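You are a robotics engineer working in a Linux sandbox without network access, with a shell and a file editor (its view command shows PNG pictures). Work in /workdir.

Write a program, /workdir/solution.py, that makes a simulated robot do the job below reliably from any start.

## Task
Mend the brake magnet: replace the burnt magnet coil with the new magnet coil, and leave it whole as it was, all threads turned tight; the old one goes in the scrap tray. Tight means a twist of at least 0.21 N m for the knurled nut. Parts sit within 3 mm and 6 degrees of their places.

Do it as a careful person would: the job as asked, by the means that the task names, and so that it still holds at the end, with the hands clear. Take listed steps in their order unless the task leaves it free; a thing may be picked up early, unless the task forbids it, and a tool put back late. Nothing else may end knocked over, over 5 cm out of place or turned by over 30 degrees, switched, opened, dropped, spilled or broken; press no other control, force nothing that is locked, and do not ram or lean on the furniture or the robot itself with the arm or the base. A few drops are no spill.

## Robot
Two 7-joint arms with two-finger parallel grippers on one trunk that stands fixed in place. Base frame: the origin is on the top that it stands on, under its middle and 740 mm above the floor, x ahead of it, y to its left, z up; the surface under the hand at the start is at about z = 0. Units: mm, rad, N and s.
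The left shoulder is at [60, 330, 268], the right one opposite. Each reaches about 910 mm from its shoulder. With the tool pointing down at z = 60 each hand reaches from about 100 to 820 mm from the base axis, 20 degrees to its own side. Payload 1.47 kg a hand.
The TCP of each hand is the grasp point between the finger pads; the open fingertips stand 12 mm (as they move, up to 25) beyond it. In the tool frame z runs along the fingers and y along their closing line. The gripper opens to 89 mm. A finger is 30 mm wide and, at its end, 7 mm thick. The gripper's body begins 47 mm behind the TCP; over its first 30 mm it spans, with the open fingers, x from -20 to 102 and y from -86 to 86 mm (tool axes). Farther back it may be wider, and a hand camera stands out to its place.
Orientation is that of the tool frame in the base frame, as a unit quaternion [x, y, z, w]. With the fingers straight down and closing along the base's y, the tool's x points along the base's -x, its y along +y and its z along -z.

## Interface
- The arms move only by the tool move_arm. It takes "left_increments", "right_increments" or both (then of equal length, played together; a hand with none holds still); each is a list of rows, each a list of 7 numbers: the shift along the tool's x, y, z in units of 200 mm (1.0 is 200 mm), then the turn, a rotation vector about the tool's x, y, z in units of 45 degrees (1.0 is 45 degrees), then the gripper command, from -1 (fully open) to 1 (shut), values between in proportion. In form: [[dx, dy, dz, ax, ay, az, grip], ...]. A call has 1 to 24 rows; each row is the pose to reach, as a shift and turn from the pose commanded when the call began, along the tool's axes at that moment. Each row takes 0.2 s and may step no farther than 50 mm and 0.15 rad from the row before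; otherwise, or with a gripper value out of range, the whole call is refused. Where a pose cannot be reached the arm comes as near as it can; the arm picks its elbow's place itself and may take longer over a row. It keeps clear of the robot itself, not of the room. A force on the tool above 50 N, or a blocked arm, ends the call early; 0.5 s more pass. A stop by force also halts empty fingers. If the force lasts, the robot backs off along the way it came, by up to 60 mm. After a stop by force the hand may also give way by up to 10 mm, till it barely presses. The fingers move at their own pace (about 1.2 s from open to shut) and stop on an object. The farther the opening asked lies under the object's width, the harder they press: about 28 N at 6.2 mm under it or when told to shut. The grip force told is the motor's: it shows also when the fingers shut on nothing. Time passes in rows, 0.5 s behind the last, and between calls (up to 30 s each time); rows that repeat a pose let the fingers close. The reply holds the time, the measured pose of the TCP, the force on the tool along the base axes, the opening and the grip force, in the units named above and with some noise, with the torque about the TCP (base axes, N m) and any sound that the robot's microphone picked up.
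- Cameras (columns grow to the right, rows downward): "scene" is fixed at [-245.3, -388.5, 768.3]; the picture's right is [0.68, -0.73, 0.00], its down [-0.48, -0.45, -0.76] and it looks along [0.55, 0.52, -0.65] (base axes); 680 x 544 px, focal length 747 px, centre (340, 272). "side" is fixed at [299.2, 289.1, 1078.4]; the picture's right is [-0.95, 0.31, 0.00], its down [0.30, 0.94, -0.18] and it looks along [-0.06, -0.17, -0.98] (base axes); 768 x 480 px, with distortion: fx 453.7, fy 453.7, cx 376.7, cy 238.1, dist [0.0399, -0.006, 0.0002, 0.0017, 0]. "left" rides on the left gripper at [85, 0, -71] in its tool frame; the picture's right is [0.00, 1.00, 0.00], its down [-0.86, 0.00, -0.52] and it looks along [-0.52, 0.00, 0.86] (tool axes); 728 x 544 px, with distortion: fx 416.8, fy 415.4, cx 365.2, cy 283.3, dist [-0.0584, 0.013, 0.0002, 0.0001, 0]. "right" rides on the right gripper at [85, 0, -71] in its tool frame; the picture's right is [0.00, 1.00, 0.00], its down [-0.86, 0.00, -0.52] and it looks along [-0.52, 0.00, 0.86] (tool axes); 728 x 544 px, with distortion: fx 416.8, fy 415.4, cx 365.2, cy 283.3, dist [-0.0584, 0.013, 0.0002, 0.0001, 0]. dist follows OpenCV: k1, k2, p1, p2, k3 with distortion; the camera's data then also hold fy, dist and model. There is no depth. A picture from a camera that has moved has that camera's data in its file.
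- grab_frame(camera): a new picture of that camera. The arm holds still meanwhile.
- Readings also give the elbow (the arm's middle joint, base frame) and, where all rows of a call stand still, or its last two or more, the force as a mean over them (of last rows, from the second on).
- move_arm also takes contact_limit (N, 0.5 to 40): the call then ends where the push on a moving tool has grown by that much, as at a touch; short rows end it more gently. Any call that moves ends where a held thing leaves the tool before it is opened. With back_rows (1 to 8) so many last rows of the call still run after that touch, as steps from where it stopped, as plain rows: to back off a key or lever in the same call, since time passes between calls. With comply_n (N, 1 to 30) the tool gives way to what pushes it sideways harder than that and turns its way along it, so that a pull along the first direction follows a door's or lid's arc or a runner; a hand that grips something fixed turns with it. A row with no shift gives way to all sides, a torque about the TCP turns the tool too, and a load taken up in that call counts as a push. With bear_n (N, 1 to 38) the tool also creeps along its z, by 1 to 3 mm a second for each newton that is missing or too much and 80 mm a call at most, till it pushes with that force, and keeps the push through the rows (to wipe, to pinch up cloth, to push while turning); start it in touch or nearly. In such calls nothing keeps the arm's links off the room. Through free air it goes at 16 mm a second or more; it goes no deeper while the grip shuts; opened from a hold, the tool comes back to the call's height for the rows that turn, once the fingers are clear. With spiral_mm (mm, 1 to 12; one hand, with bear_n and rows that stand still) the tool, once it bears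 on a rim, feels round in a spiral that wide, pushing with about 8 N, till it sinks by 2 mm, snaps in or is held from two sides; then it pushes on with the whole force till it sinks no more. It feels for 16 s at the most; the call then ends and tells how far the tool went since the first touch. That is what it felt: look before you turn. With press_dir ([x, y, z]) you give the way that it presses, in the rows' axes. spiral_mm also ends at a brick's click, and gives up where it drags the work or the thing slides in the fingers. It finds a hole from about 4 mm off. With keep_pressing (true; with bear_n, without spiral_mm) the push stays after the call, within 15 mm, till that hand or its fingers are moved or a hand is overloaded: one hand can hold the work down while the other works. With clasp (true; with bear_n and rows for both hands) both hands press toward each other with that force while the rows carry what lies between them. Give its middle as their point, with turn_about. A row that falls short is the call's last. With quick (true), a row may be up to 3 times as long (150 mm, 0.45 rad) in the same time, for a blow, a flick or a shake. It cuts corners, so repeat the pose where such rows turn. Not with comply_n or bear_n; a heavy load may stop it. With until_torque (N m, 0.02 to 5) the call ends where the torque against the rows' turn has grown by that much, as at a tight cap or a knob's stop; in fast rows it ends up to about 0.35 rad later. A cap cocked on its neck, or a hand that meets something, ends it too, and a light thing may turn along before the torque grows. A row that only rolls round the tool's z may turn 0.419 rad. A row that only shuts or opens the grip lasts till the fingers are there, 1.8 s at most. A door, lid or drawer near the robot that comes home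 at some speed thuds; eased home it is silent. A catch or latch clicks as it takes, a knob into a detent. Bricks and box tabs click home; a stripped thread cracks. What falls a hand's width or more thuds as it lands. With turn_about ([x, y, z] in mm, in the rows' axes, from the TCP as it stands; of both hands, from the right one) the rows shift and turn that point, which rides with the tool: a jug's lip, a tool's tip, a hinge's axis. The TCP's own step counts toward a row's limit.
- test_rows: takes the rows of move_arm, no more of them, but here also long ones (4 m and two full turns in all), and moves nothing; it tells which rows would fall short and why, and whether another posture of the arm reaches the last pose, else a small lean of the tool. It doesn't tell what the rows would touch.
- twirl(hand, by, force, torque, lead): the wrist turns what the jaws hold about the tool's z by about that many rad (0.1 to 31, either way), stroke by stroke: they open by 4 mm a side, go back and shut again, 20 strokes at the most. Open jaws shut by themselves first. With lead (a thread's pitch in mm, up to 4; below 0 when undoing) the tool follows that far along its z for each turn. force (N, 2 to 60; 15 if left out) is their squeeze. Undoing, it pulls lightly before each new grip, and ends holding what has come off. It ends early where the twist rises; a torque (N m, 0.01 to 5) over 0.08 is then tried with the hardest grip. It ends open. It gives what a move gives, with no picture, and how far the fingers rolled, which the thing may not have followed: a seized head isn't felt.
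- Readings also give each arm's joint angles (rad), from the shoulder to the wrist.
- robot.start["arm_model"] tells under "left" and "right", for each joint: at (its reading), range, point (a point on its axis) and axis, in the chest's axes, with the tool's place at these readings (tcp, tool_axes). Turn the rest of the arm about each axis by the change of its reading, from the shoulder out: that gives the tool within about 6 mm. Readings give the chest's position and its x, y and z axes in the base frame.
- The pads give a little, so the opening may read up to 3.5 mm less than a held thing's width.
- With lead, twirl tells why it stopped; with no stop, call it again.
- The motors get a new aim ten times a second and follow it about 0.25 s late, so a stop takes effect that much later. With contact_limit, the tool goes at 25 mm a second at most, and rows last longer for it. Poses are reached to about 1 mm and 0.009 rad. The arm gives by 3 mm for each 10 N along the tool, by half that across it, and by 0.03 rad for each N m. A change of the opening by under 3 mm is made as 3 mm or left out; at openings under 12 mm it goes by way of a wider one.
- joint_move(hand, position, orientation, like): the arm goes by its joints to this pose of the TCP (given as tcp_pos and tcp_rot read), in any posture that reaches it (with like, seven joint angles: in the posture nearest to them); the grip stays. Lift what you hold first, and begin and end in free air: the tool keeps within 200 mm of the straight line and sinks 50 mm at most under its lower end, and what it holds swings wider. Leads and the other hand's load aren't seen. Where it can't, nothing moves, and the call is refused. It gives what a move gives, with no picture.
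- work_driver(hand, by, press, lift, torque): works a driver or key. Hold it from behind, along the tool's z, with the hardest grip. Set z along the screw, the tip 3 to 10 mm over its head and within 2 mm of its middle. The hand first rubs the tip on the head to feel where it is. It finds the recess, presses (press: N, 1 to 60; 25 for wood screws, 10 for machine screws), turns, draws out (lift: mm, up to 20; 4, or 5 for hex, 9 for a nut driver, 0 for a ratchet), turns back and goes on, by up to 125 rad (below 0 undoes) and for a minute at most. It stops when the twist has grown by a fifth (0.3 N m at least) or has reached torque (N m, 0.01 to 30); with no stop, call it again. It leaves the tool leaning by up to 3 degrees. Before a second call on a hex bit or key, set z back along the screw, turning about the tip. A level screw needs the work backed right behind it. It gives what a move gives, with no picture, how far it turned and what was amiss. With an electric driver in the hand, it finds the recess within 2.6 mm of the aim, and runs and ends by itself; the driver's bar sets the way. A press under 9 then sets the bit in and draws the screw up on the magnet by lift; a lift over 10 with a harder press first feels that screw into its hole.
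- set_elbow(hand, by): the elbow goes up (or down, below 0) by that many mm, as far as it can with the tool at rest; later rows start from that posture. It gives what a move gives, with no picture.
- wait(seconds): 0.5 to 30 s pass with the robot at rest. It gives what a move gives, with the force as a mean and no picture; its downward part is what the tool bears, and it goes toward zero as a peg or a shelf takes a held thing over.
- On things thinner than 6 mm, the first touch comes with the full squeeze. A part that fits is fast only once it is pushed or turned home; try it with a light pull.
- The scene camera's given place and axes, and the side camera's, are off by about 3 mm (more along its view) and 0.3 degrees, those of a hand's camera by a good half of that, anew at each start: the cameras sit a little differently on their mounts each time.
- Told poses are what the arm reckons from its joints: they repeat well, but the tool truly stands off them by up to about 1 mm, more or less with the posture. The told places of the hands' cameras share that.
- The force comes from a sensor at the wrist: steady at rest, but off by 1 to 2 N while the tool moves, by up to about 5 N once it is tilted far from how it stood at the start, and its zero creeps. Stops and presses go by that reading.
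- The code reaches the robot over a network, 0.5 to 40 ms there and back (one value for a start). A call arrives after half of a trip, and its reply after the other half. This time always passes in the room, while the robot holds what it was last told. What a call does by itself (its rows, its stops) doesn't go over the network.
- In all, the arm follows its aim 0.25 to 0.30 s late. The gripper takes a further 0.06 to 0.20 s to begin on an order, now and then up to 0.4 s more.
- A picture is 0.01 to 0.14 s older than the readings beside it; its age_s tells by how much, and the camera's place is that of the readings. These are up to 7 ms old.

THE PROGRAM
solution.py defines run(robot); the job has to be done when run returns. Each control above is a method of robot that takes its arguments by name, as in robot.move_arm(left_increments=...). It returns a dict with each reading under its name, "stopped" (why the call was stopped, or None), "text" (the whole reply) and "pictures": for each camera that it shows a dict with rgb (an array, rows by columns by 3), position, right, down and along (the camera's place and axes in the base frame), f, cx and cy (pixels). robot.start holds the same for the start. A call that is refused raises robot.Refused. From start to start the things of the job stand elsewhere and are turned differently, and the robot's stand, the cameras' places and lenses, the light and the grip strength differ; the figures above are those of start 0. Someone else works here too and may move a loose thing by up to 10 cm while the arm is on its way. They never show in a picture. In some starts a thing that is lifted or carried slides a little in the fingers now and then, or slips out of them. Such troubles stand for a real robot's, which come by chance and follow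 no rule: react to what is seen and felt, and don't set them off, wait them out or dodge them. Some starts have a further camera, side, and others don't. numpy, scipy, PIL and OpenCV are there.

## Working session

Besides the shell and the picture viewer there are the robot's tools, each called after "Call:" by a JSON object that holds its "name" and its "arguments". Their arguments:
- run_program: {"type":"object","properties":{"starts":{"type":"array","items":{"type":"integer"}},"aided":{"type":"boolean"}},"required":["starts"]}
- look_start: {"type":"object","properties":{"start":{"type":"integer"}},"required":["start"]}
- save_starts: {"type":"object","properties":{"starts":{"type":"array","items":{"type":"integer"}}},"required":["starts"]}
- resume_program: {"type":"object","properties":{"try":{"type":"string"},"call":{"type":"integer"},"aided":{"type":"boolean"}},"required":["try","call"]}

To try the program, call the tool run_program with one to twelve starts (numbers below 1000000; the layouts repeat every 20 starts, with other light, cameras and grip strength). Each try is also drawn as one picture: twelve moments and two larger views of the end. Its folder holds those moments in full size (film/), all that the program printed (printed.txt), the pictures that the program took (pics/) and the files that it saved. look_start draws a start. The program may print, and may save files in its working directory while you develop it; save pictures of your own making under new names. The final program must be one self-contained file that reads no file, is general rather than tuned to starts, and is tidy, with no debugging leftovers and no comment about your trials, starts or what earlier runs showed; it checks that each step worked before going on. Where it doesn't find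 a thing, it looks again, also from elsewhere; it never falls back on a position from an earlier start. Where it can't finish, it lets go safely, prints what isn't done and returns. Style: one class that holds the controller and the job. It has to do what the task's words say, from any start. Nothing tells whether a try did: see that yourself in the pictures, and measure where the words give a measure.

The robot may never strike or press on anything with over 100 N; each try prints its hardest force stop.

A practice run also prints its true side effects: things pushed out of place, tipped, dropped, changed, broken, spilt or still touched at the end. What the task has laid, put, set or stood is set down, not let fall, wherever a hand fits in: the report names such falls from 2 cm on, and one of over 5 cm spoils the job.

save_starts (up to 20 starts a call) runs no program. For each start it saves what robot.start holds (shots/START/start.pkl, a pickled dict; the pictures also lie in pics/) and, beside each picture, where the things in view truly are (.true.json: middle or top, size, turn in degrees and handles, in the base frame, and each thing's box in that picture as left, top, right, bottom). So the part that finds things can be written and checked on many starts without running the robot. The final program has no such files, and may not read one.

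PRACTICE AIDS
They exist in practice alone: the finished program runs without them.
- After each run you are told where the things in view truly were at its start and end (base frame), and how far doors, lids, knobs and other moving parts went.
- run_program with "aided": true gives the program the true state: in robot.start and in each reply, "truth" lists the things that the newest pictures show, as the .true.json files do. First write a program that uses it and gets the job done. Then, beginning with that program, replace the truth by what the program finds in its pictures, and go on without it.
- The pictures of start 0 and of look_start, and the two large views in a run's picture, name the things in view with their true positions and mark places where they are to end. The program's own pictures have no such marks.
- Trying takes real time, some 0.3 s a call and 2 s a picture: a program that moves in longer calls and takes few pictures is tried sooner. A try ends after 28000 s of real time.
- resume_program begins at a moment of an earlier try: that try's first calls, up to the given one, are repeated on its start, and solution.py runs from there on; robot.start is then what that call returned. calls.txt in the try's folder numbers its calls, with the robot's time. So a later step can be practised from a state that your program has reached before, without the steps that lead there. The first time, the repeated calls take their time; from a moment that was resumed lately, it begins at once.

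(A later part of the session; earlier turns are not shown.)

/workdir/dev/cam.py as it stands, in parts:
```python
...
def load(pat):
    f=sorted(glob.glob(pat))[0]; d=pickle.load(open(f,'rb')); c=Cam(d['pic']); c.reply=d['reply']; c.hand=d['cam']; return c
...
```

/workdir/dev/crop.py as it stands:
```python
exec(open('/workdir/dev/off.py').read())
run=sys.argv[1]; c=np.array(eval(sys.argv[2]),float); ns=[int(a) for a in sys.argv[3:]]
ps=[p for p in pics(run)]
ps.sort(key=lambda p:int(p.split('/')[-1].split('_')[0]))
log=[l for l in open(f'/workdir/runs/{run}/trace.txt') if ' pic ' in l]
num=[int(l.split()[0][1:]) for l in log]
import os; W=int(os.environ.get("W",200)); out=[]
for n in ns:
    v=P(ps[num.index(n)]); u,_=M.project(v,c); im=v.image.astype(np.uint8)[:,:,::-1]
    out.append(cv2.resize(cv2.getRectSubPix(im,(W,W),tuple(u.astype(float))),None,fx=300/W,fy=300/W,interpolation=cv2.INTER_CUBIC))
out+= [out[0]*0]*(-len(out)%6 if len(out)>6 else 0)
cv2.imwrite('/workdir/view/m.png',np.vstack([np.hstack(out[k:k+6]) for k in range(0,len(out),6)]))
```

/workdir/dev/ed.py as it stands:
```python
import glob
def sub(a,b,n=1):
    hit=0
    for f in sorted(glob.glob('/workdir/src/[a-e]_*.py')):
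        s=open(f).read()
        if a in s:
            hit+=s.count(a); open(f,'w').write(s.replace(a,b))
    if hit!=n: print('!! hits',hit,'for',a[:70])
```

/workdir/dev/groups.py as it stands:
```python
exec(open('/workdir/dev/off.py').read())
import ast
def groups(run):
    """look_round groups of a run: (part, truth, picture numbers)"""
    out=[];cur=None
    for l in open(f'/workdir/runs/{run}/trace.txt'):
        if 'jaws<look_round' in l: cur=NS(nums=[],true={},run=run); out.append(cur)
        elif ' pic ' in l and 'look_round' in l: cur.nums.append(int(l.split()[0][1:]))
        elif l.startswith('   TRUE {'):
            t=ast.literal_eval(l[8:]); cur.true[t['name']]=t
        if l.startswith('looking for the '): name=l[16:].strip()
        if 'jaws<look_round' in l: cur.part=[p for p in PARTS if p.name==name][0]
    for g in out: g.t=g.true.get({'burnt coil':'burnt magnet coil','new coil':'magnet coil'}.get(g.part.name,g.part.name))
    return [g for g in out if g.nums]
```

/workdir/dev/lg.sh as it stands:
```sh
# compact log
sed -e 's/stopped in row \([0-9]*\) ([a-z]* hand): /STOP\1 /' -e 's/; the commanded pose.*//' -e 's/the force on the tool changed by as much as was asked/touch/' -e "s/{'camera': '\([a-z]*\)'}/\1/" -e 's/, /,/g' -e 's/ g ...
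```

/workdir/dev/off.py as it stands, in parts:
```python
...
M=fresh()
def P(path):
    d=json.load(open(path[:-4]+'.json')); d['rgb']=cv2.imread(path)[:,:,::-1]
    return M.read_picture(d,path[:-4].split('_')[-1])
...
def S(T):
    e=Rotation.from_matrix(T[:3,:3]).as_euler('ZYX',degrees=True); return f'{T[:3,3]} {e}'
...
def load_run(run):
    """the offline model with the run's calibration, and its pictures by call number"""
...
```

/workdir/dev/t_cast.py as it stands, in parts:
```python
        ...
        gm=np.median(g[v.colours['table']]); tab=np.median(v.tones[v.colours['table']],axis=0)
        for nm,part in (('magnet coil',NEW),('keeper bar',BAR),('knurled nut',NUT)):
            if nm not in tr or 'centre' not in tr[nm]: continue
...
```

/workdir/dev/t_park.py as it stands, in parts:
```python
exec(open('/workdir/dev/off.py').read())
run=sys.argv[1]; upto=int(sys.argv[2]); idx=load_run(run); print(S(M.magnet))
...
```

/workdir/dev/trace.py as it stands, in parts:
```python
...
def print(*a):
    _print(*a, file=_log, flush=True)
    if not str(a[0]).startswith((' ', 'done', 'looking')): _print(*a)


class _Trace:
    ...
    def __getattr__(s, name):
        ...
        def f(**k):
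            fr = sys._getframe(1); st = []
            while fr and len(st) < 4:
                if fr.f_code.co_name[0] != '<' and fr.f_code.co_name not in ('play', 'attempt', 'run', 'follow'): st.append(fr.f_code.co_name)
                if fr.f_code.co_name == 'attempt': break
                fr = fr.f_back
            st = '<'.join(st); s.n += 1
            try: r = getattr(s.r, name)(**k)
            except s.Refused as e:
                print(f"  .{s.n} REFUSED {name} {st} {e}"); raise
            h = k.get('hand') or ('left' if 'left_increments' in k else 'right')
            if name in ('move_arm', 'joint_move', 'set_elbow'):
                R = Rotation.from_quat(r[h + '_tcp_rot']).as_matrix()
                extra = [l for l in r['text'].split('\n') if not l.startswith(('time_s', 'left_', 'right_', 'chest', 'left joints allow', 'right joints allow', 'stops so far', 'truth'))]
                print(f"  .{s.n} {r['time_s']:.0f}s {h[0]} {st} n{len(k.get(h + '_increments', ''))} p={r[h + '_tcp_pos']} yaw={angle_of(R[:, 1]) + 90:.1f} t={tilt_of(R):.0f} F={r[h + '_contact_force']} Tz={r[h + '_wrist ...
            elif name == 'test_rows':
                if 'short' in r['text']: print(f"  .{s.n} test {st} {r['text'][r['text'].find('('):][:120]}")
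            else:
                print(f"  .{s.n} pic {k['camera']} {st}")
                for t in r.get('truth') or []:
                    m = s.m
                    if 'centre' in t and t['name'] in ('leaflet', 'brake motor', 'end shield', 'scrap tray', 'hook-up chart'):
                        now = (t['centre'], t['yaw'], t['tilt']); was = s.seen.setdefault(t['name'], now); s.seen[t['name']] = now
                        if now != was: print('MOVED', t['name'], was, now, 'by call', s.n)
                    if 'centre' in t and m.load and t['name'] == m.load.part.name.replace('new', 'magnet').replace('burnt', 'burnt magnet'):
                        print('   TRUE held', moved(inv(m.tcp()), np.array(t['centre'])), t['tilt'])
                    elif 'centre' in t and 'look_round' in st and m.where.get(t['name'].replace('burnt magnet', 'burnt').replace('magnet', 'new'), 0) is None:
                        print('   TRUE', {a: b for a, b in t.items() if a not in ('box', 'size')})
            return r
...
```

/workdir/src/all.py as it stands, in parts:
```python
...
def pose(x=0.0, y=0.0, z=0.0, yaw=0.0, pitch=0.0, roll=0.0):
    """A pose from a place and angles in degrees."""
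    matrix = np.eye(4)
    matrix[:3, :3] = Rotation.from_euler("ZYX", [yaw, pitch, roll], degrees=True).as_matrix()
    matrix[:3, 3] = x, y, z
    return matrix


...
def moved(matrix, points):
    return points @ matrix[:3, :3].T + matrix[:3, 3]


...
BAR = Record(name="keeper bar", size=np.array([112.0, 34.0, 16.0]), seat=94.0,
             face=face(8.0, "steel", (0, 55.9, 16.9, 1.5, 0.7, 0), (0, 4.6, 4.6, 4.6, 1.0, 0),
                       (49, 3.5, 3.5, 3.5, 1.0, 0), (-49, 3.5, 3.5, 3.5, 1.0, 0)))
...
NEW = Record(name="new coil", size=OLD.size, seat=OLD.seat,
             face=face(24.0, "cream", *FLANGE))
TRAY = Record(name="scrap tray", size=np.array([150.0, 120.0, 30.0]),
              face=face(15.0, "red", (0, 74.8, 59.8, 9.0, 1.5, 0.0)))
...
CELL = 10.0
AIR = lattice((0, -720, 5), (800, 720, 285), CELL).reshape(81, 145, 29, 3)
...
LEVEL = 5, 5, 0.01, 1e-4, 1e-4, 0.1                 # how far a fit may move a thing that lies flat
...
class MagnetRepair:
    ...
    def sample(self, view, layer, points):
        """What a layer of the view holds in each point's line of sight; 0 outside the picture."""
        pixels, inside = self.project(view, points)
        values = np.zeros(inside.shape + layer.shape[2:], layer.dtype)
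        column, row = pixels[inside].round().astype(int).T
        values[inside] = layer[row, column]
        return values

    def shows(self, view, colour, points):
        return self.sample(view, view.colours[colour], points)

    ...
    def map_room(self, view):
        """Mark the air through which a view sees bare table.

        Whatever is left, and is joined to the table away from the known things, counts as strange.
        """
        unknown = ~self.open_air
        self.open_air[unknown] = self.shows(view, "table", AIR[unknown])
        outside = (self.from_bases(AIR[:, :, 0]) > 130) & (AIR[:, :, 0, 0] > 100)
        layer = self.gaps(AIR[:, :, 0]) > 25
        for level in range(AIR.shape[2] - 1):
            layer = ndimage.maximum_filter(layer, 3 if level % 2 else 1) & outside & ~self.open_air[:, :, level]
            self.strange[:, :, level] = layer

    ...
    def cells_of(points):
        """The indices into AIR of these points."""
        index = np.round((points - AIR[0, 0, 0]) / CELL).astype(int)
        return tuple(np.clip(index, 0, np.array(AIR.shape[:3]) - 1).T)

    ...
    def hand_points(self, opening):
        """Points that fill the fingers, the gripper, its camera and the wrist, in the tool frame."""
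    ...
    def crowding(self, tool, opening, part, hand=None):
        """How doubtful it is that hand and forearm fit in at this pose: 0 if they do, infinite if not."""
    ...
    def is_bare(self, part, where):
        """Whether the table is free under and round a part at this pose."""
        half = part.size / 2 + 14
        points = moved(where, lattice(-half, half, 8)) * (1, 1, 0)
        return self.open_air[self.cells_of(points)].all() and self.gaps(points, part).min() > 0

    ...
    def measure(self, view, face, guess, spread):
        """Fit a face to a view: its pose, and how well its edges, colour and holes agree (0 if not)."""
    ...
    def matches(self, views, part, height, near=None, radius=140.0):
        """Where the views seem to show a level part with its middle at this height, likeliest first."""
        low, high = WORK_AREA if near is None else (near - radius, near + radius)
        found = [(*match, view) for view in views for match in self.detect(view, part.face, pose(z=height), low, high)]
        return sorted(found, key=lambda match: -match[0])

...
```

```bash
cd /workdir && sh dev/lg.sh runs/026_start14 200 | sed -e 's/ Tz=[-0-9.]*//' | awk '/bar was missed/{f=1} /done: put the keeper/{f=0} f' | grep -v 'travel<look_from\| pic ' | cut -c1-170 | head -50; echo; sh dev/lg.sh runs/026_start16 200 | awk '/bar is not where/{f=1} /done: put the keeper/{f=0} f' | grep 'TRUE\|found' -A1 | head -8 | cut -c1-170
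cat > /tmp/t.py <<'E'
exec(open('/workdir/dev/groups.py').read())
ims=[]
for run,n,near in (('026_start14',189,(272,109)),('026_start16',269,(376,-24))):
    idx=load_run(run); v=P(idx[n][0]); near=np.array(near,float)
    for sc,g,_ in M.matches([v],BAR,8,near)[:4]:
        w,q=M.measure(v,BAR.face,g,LEVEL); print(run,round(sc,2),S(g),S(w),q,np.round(M.last,2))
    ims.append(cv2.imread(idx[n][0]))
cv2.imwrite('/workdir/view/m.png',np.hstack(ims))
E
python3 /tmp/t.py
```

```text
trying again: the keeper bar was missed
  .162 300s r jaws<stand_clear n1 p=[209.9,153.3,169.5] yaw=90.1 t=0 F=[0.1,-0.3,-0.2] w=61.9 q3=0.4
looking for the keeper bar
  .163 302s r jaws<look_round<search<locate n1 p=[209.9,153.3,169.4] yaw=90.1 t=0 F=[0.0,-0.3,-0.2] w=88.7 q3=0.4
   TRUE {'name': 'keeper bar','centre': [272.0,108.0,8.0],'yaw': -90.0,'tilt': 0,'foot_top_z': [0.0,16.0]}
  .167 test reachable<look_from<look_round<search (row 2: the arm would meet the other arm; short by 21.0 mm and 0.314 rad; no clear posture reaches the last pose from he
   TRUE {'name': 'keeper bar','centre': [272.0,108.0,8.0],'yaw': -90.0,'tilt': 0,'foot_top_z': [0.0,16.0]}
  .172 test reachable<look_from<look_round<search (row 1: the arm would meet the other arm; short by 45.0 mm and 0.506 rad; no clear posture reaches the last pose from he
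  .173 test reachable<look_from<look_round<search (row 1: the arm would meet the other arm; short by 9.0 mm and 0.489 rad; no clear posture reaches the last pose from her
  .174 test reachable<look_from<look_round<search (row 1: the arm would meet the other arm; short by 34.0 mm and 0.663 rad; another posture of the arm reaches the last po
  .175 test reachable<look_from<look_round<search (row 1: the arm would meet the other arm; short by 11.0 mm and 0.646 rad; another posture of the arm reaches the last po
  .176 test reachable<look_from<look_round<search (row 1: the arm would meet the other arm; short by 21.0 mm and 0.576 rad; another posture of the arm reaches the last po
  .177 test reachable<look_from<look_round<search (row 1: the arm would meet the other arm; short by 7.0 mm and 0.576 rad; another posture of the arm reaches the last pos
  .178 test reachable<look_from<look_round<search (row 1: the arm would meet the other arm; short by 17.0 mm and 0.646 rad; another posture of the arm reaches the last po
  .179 test reachable<look_from<look_round<search (row 1: the arm would meet the other arm; short by 5.0 mm and 0.646 rad; another posture of the arm reaches the last pos
   candidate [274.38 109.06   4.05] [-0.03 -0.01  1.  ] 0.77
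       level [272.21 109.22   8.  ] 0.77
   found [[ -0.    -0.     1.  ]
 [272.21 109.22   8.  ]]
  .180 test reachable<choose_grip<approach<pick (row 1: the arm would meet the other arm; short by 73.0 mm and 0.576 rad; another posture of the arm reaches the last po
  .181 test reachable<choose_grip<approach<pick (row 1: the arm would meet the other arm; short by 73.0 mm and 0.576 rad; another posture of the arm reaches the last po
  .182 test reachable<choose_grip<approach<pick (row 1: the arm would meet the other arm; short by 71.0 mm and 0.593 rad; another posture of the arm reaches the last po
  .183 314s r slide<rise_to<swing_to<use n4 p=[191.0,158.7,364.2] yaw=162.9 t=0 F=[0.1,-0.2,-0.2] w=88.7 q3=0.5
  .184 317s r swing_to<use<choose_grip<approach n0 p=[189.2,-687.4,374.9] yaw=-70.0 t=0 F=[-0.1,0.0,-0.1] w=88.7 q3=0.0
  .185 320s l swing_to<use<choose_grip<approach n0 p=[328.7,61.0,375.1] yaw=-45.0 t=0 F=[-0.1,0.2,0.2] w=88.7 q3=0.1
   grip left [ 0.    0.   19.06  3.14  0.    0.  ] 34.0 False 0.7527080018542651
  .187 322s l jaws<approach<pick<fetch n1 p=[328.8,61.1,375.1] yaw=-45.0 t=0 F=[-0.1,0.0,0.2] w=47.5 q3=0.1
  .188 326s l travel<approach<pick<fetch n20 p=[272.8,109.2,169.6] yaw=89.5 t=0 F=[-0.3,0.3,0.1] w=47.5 q3=0.5
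trying again: the keeper bar is not where it was
  .190 328s l jaws<stand_clear n1 p=[272.9,109.5,169.7] yaw=89.4 t=0 F=[-0.2,0.3,0.3] w=61.6 q3=0.5
looking for the keeper bar
  .191 329s l jaws<look_round<search<locate n1 p=[272.9,109.5,169.7] yaw=89.4 t=0 F=[-0.2,0.2,0.3] w=88.7 q3=0.5
   TRUE {'name': 'keeper bar','centre': [272.0,108.0,8.0],'yaw': -90.0,'tilt': 0,'foot_top_z': [0.0,16.0]}
   TRUE {'name': 'keeper bar','centre': [272.0,108.0,8.0],'yaw': -90.0,'tilt': 0,'foot_top_z': [0.0,16.0]}
   TRUE {'name': 'keeper bar','centre': [272.0,108.0,8.0],'yaw': -90.0,'tilt': 0,'foot_top_z': [0.0,16.0]}
   TRUE {'name': 'keeper bar','centre': [272.0,108.0,8.0],'yaw': -90.0,'tilt': 0,'foot_top_z': [0.0,16.0]}
   TRUE {'name': 'keeper bar','centre': [272.0,108.0,8.0],'yaw': -90.0,'tilt': 0,'foot_top_z': [0.0,16.0]}
   TRUE {'name': 'keeper bar','centre': [272.0,108.0,8.0],'yaw': -90.0,'tilt': 0,'foot_top_z': [0.0,16.0]}
   candidate [272.01 107.7    8.17] [-0.   -0.01  1.  ] 0.71
       level [272.39 108.34   8.  ] 0.71
   found [[ -0.     0.     1.  ]
 [272.39 108.34   8.  ]]
  .211 350s l slide<rise_to<swing_to<use n7 p=[204.6,128.5,364.9] yaw=163.6 t=0 F=[-0.3,0.3,0.1] w=88.7 q3=-0.2
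  .212 354s l swing_to<use<choose_grip<approach n0 p=[190.1,687.2,374.8] yaw=70.0 t=0 F=[-0.2,0.2,0.2] w=88.7 q3=0.0
  .213 357s r swing_to<use<choose_grip<approach n0 p=[328.2,-61.4,374.9] yaw=45.0 t=0 F=[-0.3,-0.2,-0.4] w=88.7 q3=0.0
   grip right [ 0.    0.   19.06  3.14  0.    0.  ] 34.0 True 3.1417528236203727
  .215 358s r jaws<approach<pick<fetch n1 p=[329.0,-62.0,374.9] yaw=45.0 t=0 F=[-0.3,-0.2,-0.3] w=47.5 q3=0.0
  .216 360s r travel<approach<pick<fetch n7 p=[273.8,108.6,170.1] yaw=89.7 t=0 F=[0.4,0.2,-0.1] w=47.5 q3=0.2
  .218 362s r travel<approach<pick<fetch n1 p=[273.6,108.6,170.2] yaw=89.6 t=1 F=[0.0,-0.2,-0.2] w=47.5 q3=0.2
  .219 368s r slide<pick<fetch<bring_over_stud n24 p=[273.8,108.4,27.6] yaw=90.2 t=0 F=[0.1,-0.1,-0.3] w=47.5 q3=0.2

   TRUE {'name': 'keeper bar','centre': [377.0,-24.0,8.0],'yaw': -99.0,'tilt': 0,'foot_top_z': [0.0,16.0]}
  .276 429s r travel<look_from<look_round<search n8 p=[328.0,26.8,229.5] yaw=133.6 t=0 F=[0.1,-0.2,-0.2] Tz=0.01 w=88.4 q3=-0.0
--
   TRUE {'name': 'keeper bar','centre': [377.0,-24.0,8.0],'yaw': -99.0,'tilt': 0,'foot_top_z': [0.0,16.0]}
  .279 432s r travel<look_from<look_round<search n12 p=[396.5,43.7,231.0] yaw=74.2 t=0 F=[0.2,-0.3,0.3] Tz=0.0 w=88.4 q3=0.0
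--
   TRUE {'name': 'keeper bar','centre': [377.0,-24.0,8.0],'yaw': -99.0,'tilt': 0,'foot_top_z': [0.0,16.0]}
  .282 435s r travel<look_from<look_round<search n9 p=[395.4,-19.6,299.4] yaw=13.7 t=0 F=[-0.1,-0.1,-0.4] Tz=0.0 w=88.4 q3=-0.0
026_start14 0.63 [270.93 107.93   8.  ] [90.  0.  0.] [271.58 107.47   8.  ] [89.9 -0.  -0. ] 0.30375526192068497 [0.31 1.   0.99]
026_start16 0.49 [374.93 -25.07   8.  ] [80.  0.  0.] [375.4  -24.55   8.  ] [81.16 -0.   -0.  ] 0.49342997495027663 [0.51 1.   0.97]
```

View /workdir/view/m.png

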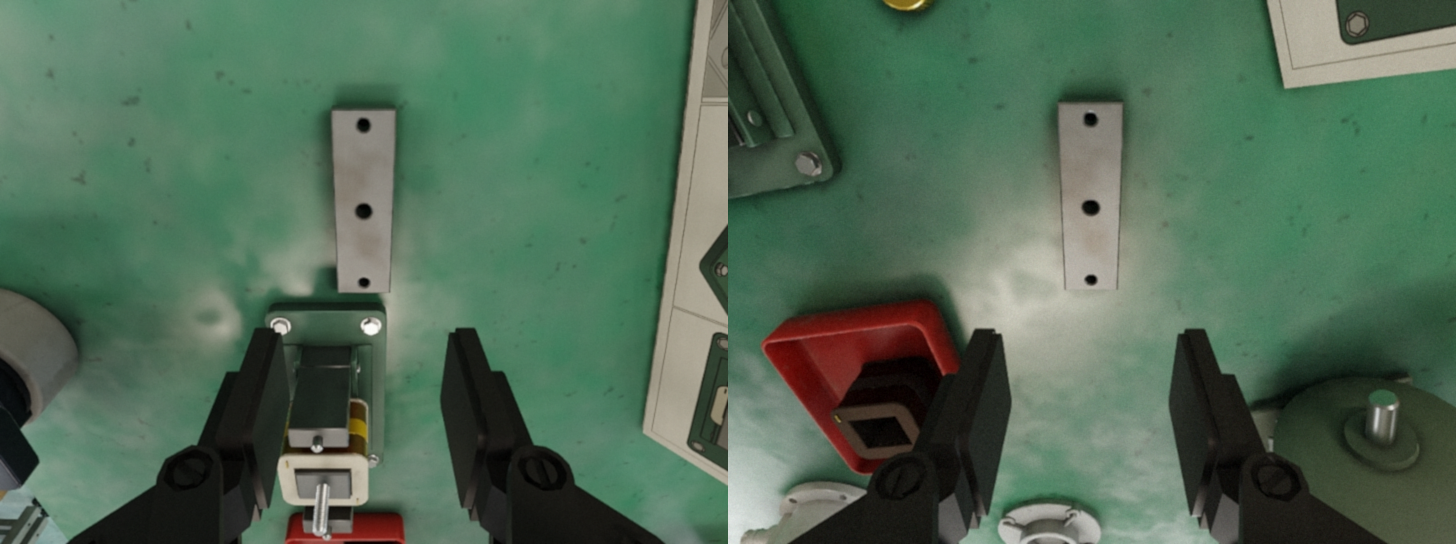

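```bash
cd /workdir && cat > dev/t_map.py <<'E'
exec(open('/workdir/dev/off.py').read())
run=sys.argv[1]; upto=int(sys.argv[2]); idx=load_run(run)
tr={}
for f in glob.glob(f'/workdir/shots/{int(run.split("start")[1])%20}/pics/*.true.json'):
    for t in json.load(open(f))['things']:
        if 'centre' in t: tr[t['name']]=t
M.where[TRAY.name]=pose(*tr['scrap tray']['centre'],90); M.where[NEW.name]=pose(*tr['magnet coil']['centre'],tr['magnet coil']['yaw'])
t0=time.time()
for n,(p,_) in idx.items():
    if n<upto: M.map_room(P(p))
print(time.time()-t0)
ims=[]
for z in (45,105,155,205,245,265):
    k=(z-5)//10
    im=np.zeros((81,145,3),np.uint8); im[M.open_air[:,:,k]]=(0,110,0); im[M.strange[:,:,k]]=(0,0,255)
    im=cv2.resize(im[::-1,::-1],None,fx=5,fy=5,interpolation=0)
    uv=lambda p:(int((720-p[1])/2+2.5),int((800-p[0])/2+2.5))
    for nm in ('leaflet','brake motor'):
        t=tr[nm]; c=moved(pose(*t['centre'],t['yaw']),np.array([(1,1,0),(1,-1,0),(-1,-1,0),(-1,1,0)])*np.array(t['size'])/2)
        cv2.polylines(im,[np.array([uv(p) for p in c])],True,(255,255,255),1)
    cv2.putText(im,str(z),(110,380),0,0.7,(255,255,255),2); ims.append(im[60:,100:-100])
cv2.imwrite('/workdir/view/m.png',np.vstack([np.hstack(ims[:3]),np.hstack(ims[3:])]))
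E
python3 dev/t_map.py 026_start111 183
```

```text
Traceback (most recent call last):
  File "/workdir/dev/t_map.py", line 7, in <module>
    M.where[TRAY.name]=pose(*tr['scrap tray']['centre'],90); M.where[NEW.name]=pose(*tr['magnet coil']['centre'],tr['magnet coil']['yaw'])
                             ~~^^^^^^^^^^^^^^
KeyError: 'scrap tray'
```

View /workdir/view/m.png

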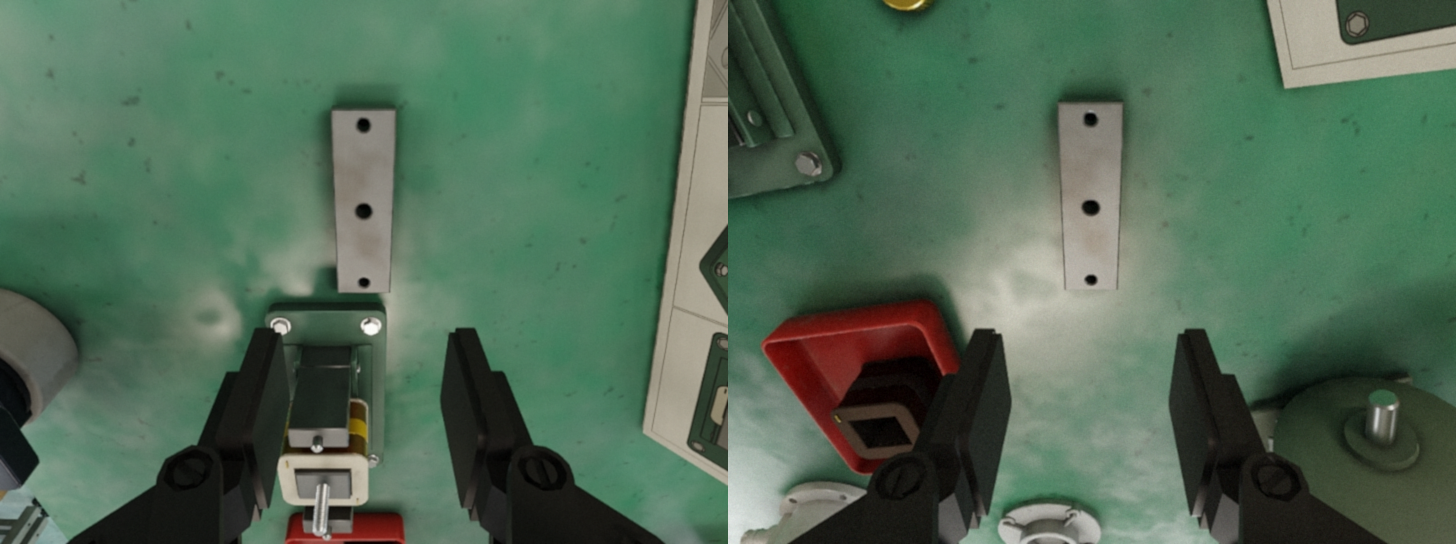

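```bash
cd /workdir && sed -i "s/M.where\[TRAY.name\]=pose(\*tr\['scrap tray'\]\['centre'\],90)/M.where[TRAY.name]=pose(5,-250,15)@M.magnet/" dev/t_map.py && python3 dev/t_map.py 026_start111 183
```

```text
2.020660400390625
```

View /workdir/view/m.png

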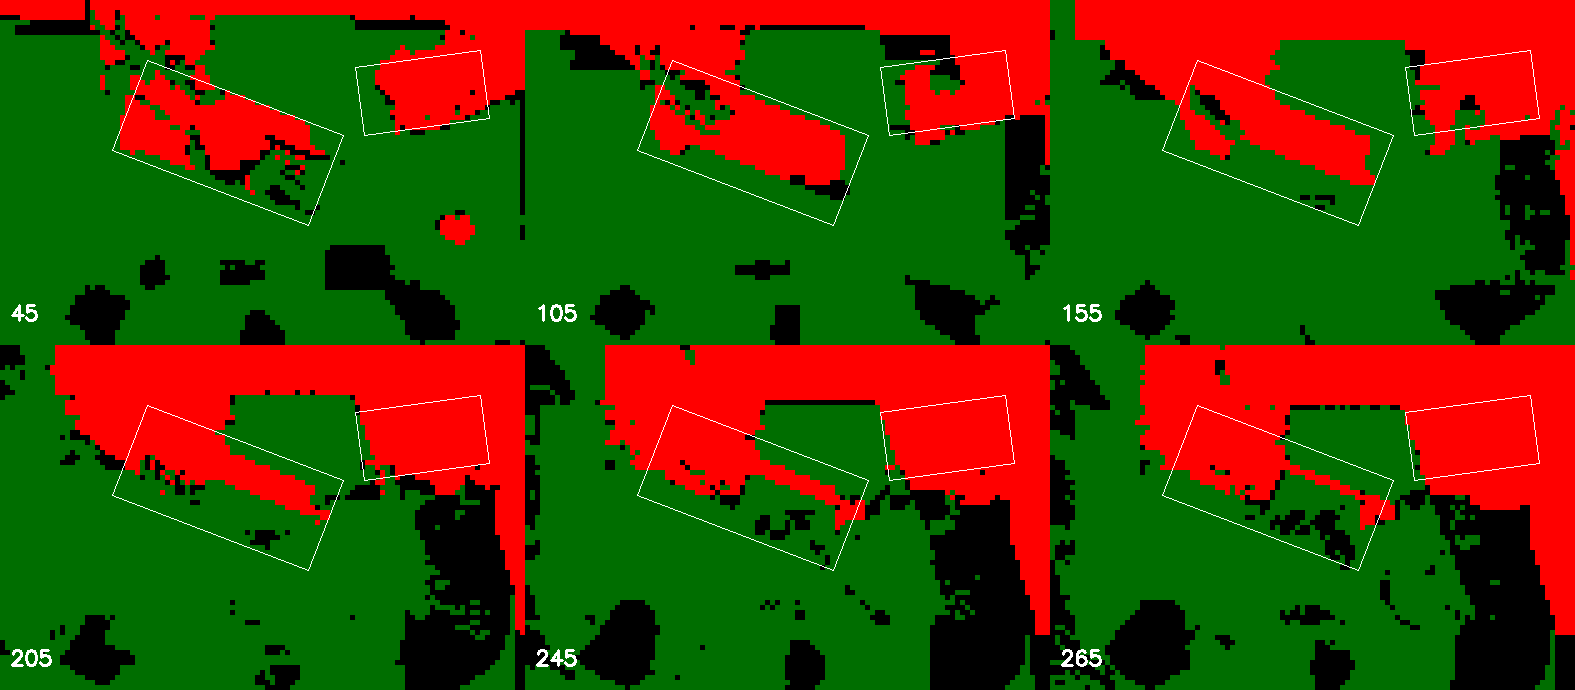

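```bash
cd /workdir && cat > /tmp/t.py <<'E'
sys_argv=None
import sys; sys.argv=['','026_start111','183']
exec(open('/workdir/dev/t_map.py').read().split("ims=[]")[0])
M.hand='right'
for p,yaw in (((291.7,-185.7,100),-29.7),((292,-185,38),-30),((316,-219,38),60),((315,-217,93),60)):
    tool=pose(*p,yaw,roll=180)@pose(pitch=30); 
    if (tool[:2,2]@pose(yaw=yaw)[:2,0])<0: tool=pose(*p,yaw,roll=180)@pose(pitch=-30)
    print(tool[:3,2],'crowding',M.crowding(tool,71,NEW))
    b=M.hand_points(57); pts=moved(tool,b); st=M.strange[M.cells_of(pts)]
    L=inv(pose(*tr['leaflet']['centre'][:2],0,tr['leaflet']['yaw'])); q=moved(L,pts)
    ins=(abs(q[:,0])<215)&(abs(q[:,1])<97)&(q[:,2]<268)
    print(' strange pts',st.sum(),'in box',ins.sum()); 
    if ins.any():
        k=np.argsort(-(q[ins,1]-q[ins,2]*0.6))[:4]; print(np.c_[q[ins][k],b[ins][k]])
E
python3 /tmp/t.py; grep -h 'let_go<set_down<park n1' runs/026_start111/trace.txt | cut -c1-120; W=500 python3 dev/crop.py 026_start111 '(300,-140,100)' 173 195 209
```

```text
1.5444600582122803
[ 0.43 -0.25 -0.87] crowding 2.75625
 strange pts 12 in box 97
[[209.75   9.46 121.99  18.   -68.5  -15.  ]
 [208.57   1.76 117.49   9.   -68.5  -15.  ]
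 [207.39  -5.95 112.99   0.   -68.5  -15.  ]
 [208.94   4.19 131.23  18.   -68.5  -25.67]]
[ 0.43 -0.25 -0.87] crowding 0.34125
 strange pts 0 in box 103
[[209.08   9.84  59.99  18.   -68.5  -15.  ]
 [207.86   2.14  55.49   9.   -68.5  -15.  ]
 [206.64  -5.56  50.99   0.   -68.5  -15.  ]
 [208.25   4.57  69.23  18.   -68.5  -25.67]]
[ 0.25  0.43 -0.87] crowding 0.0
 strange pts 0 in box 0
[ 0.25  0.43 -0.87] crowding 0.1575
 strange pts 1 in box 0
  .92 190s r jaws<let_go<set_down<park n1 p=[250.1, 109.9, 27.1] yaw=150.1 t=2 F=[-0.8, -0.4, -0.1] Tz=0.02 w=42.8 q3=0.
  .108 213s r jaws<let_go<set_down<park n1 p=[270.3, 221.0, 27.7] yaw=90.2 t=1 F=[-0.4, -0.4, 0.2] Tz=0.0 w=47.5 q3=0.1
  .213 329s r jaws<let_go<set_down<park n1 p=[316.8, -219.0, 38.3] yaw=60.0 t=30 F=[-0.5, -0.2, 0.1] Tz=0.0 w=70.7 q3=-1
```

```bash
cd /workdir && ls runs/026_start111/film/ && python3 - <<'E'
import cv2,glob,numpy as np
f=sorted(glob.glob('/workdir/runs/026_start111/film/*.png'))
print(f)
E
```

```text
00_0s.png
01_26s.png
02_69s.png
03_98s.png
04_123s.png
05_159s.png
06_189s.png
07_237s.png
08_301s.png
09_379s.png
10_472s.png
11_563s.png
['/workdir/runs/026_start111/film/00_0s.png', '/workdir/runs/026_start111/film/01_26s.png', '/workdir/runs/026_start111/film/02_69s.png', '/workdir/runs/026_start111/film/03_98s.png', '/workdir/runs/026_start111/film/04_123s.png', '/workdir/runs/026_start111/film/05_159s.png', '/workdir/runs/026_start111/film/06_189s.png', '/workdir/runs/026_start111/film/07_237s.png', '/workdir/runs/026_start111/film/08_301s.png', '/workdir/runs/026_start111/film/09_379s.png', '/workdir/runs/026_start111/film/10_472s.png', '/workdir/runs/026_start111/film/11_563s.png']
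```

```bash
cd /workdir && cat > dev/t_comp.py <<'E'
exec(open('/workdir/dev/off.py').read())
run=sys.argv[1]; idx=load_run(run); ims=[]
for n,(p,_) in list(idx.items())[:12]:
    v=P(p); im=cv2.imread(p); m=v.colours['table']; im[m]=(im[m]*0.5+np.array([127,0,127])).astype(np.uint8)
    ims.append(cv2.resize(im,(480,360)))
cv2.imwrite('/workdir/view/m.png',np.vstack([np.hstack(ims[i:i+4]) for i in (0,4,8)]))
E
python3 dev/t_comp.py 026_start111
```

```text
(no output)
```

View /workdir/view/m.png

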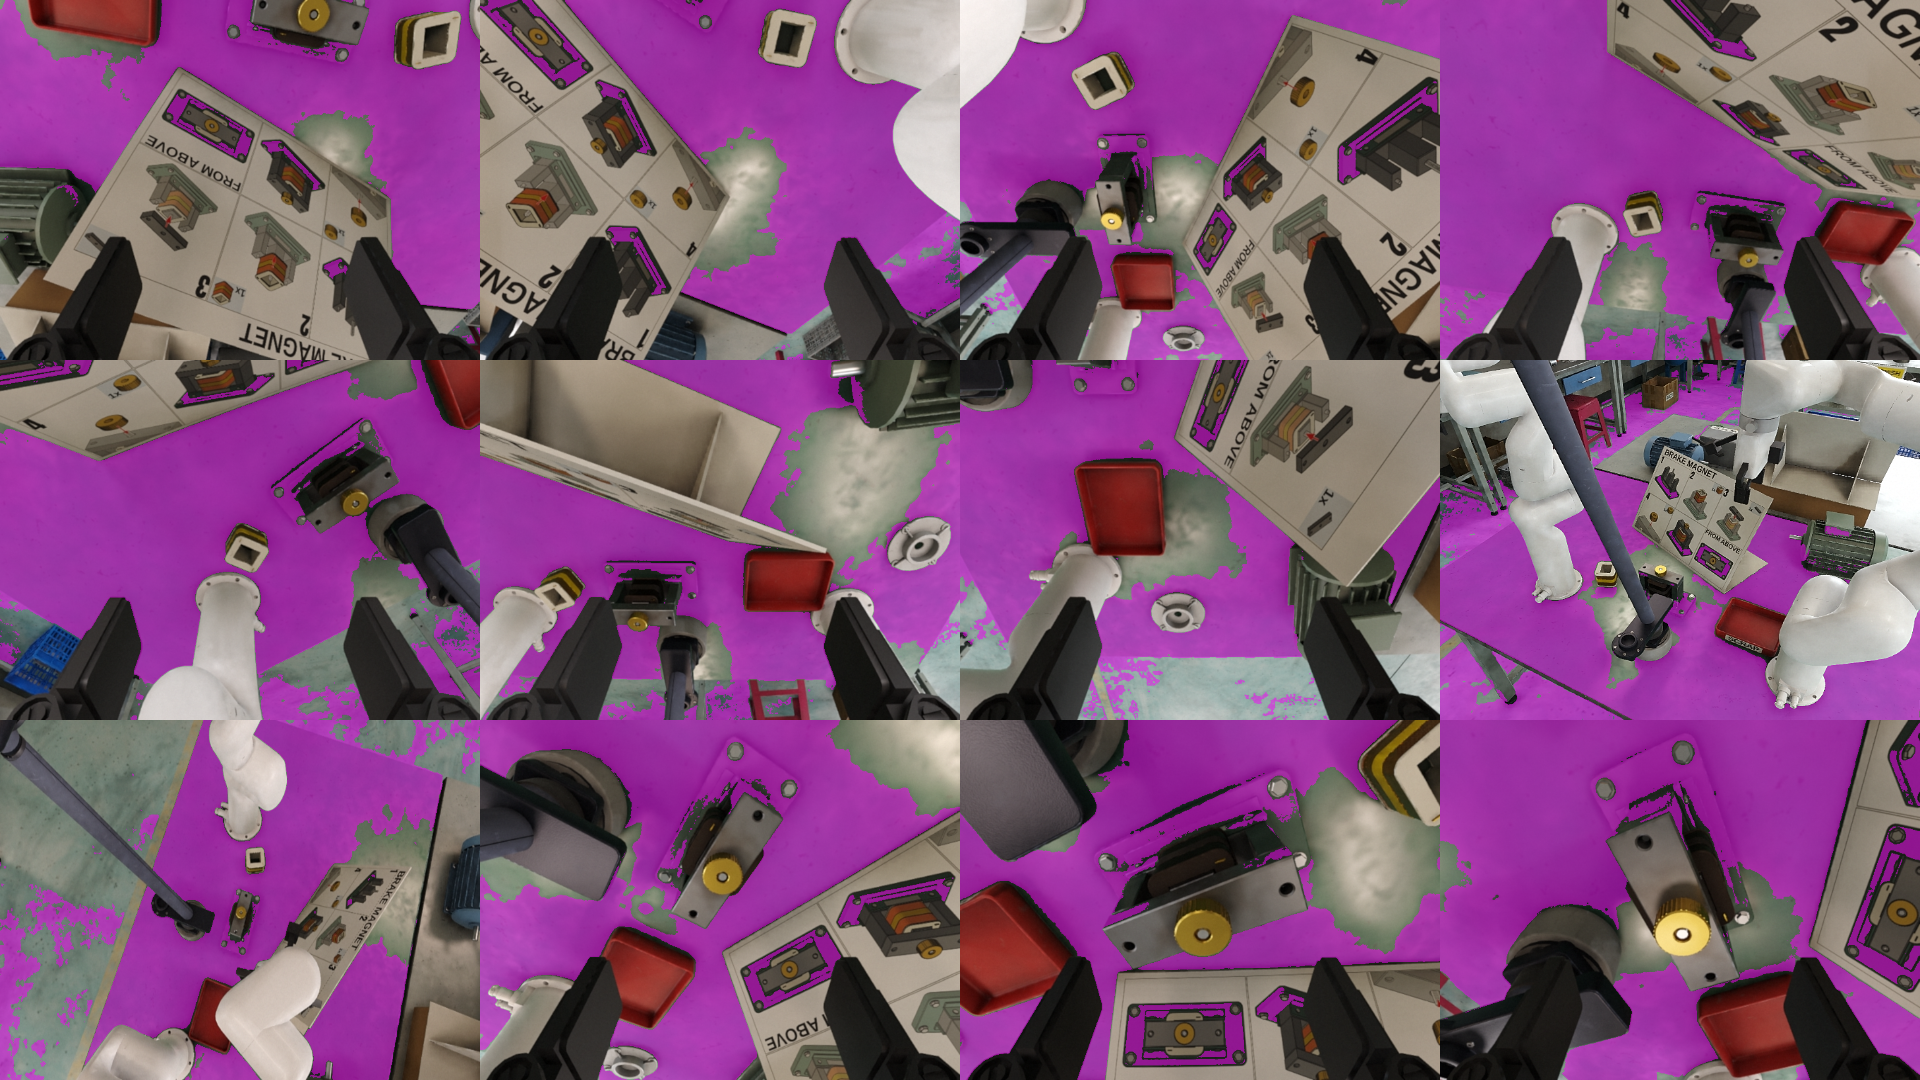

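```bash
cd /workdir && cat > /tmp/e4.py <<'E'
import sys; sys.path.insert(0,'/workdir/dev')
from ed import sub
sub('''        Whatever is left, and is joined to the table away from the known things, counts as strange.
        """
        unknown = ~self.open_air
        self.open_air[unknown] = self.shows(view, "table", AIR[unknown])
''','''        Small green patches don't count as table, and specks on it do. Whatever air is left, and is
        joined to the table away from the known things, counts as strange.
        """
        patches = ndimage.label(view.colours["table"])[0]
        table = np.isin(patches, patches[ndimage.minimum_filter(patches, 51) > 0])
        specks = ndimage.label(~table)[0]
        margin = ndimage.distance_transform_edt(table | (np.bincount(specks.ravel())[specks] < 80))
        unknown = ~self.open_air
        scale = norm(AIR[unknown] - view.told[:3, 3], axis=1) / view.focus[0]
        self.open_air[unknown] = self.sample(view, margin, AIR[unknown]) * scale > CELL / 2
''')
sub('half = part.size / 2 + 14','half = part.size / 2 + 10')
E
python3 /tmp/e4.py;  python3 dev/t_map.py 026_start111 183; python3 /tmp/t.py | grep -v '^ *\[\['|grep -v '^ \['
```

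```text
3.620680093765259
3.4694581031799316
[ 0.43 -0.25 -0.87] crowding 6.87
 strange pts 67 in box 97
[ 0.43 -0.25 -0.87] crowding 7.025
 strange pts 70 in box 103
[ 0.25  0.43 -0.87] crowding 2.52
 strange pts 10 in box 0
[ 0.25  0.43 -0.87] crowding 6.43125
 strange pts 41 in box 0
```

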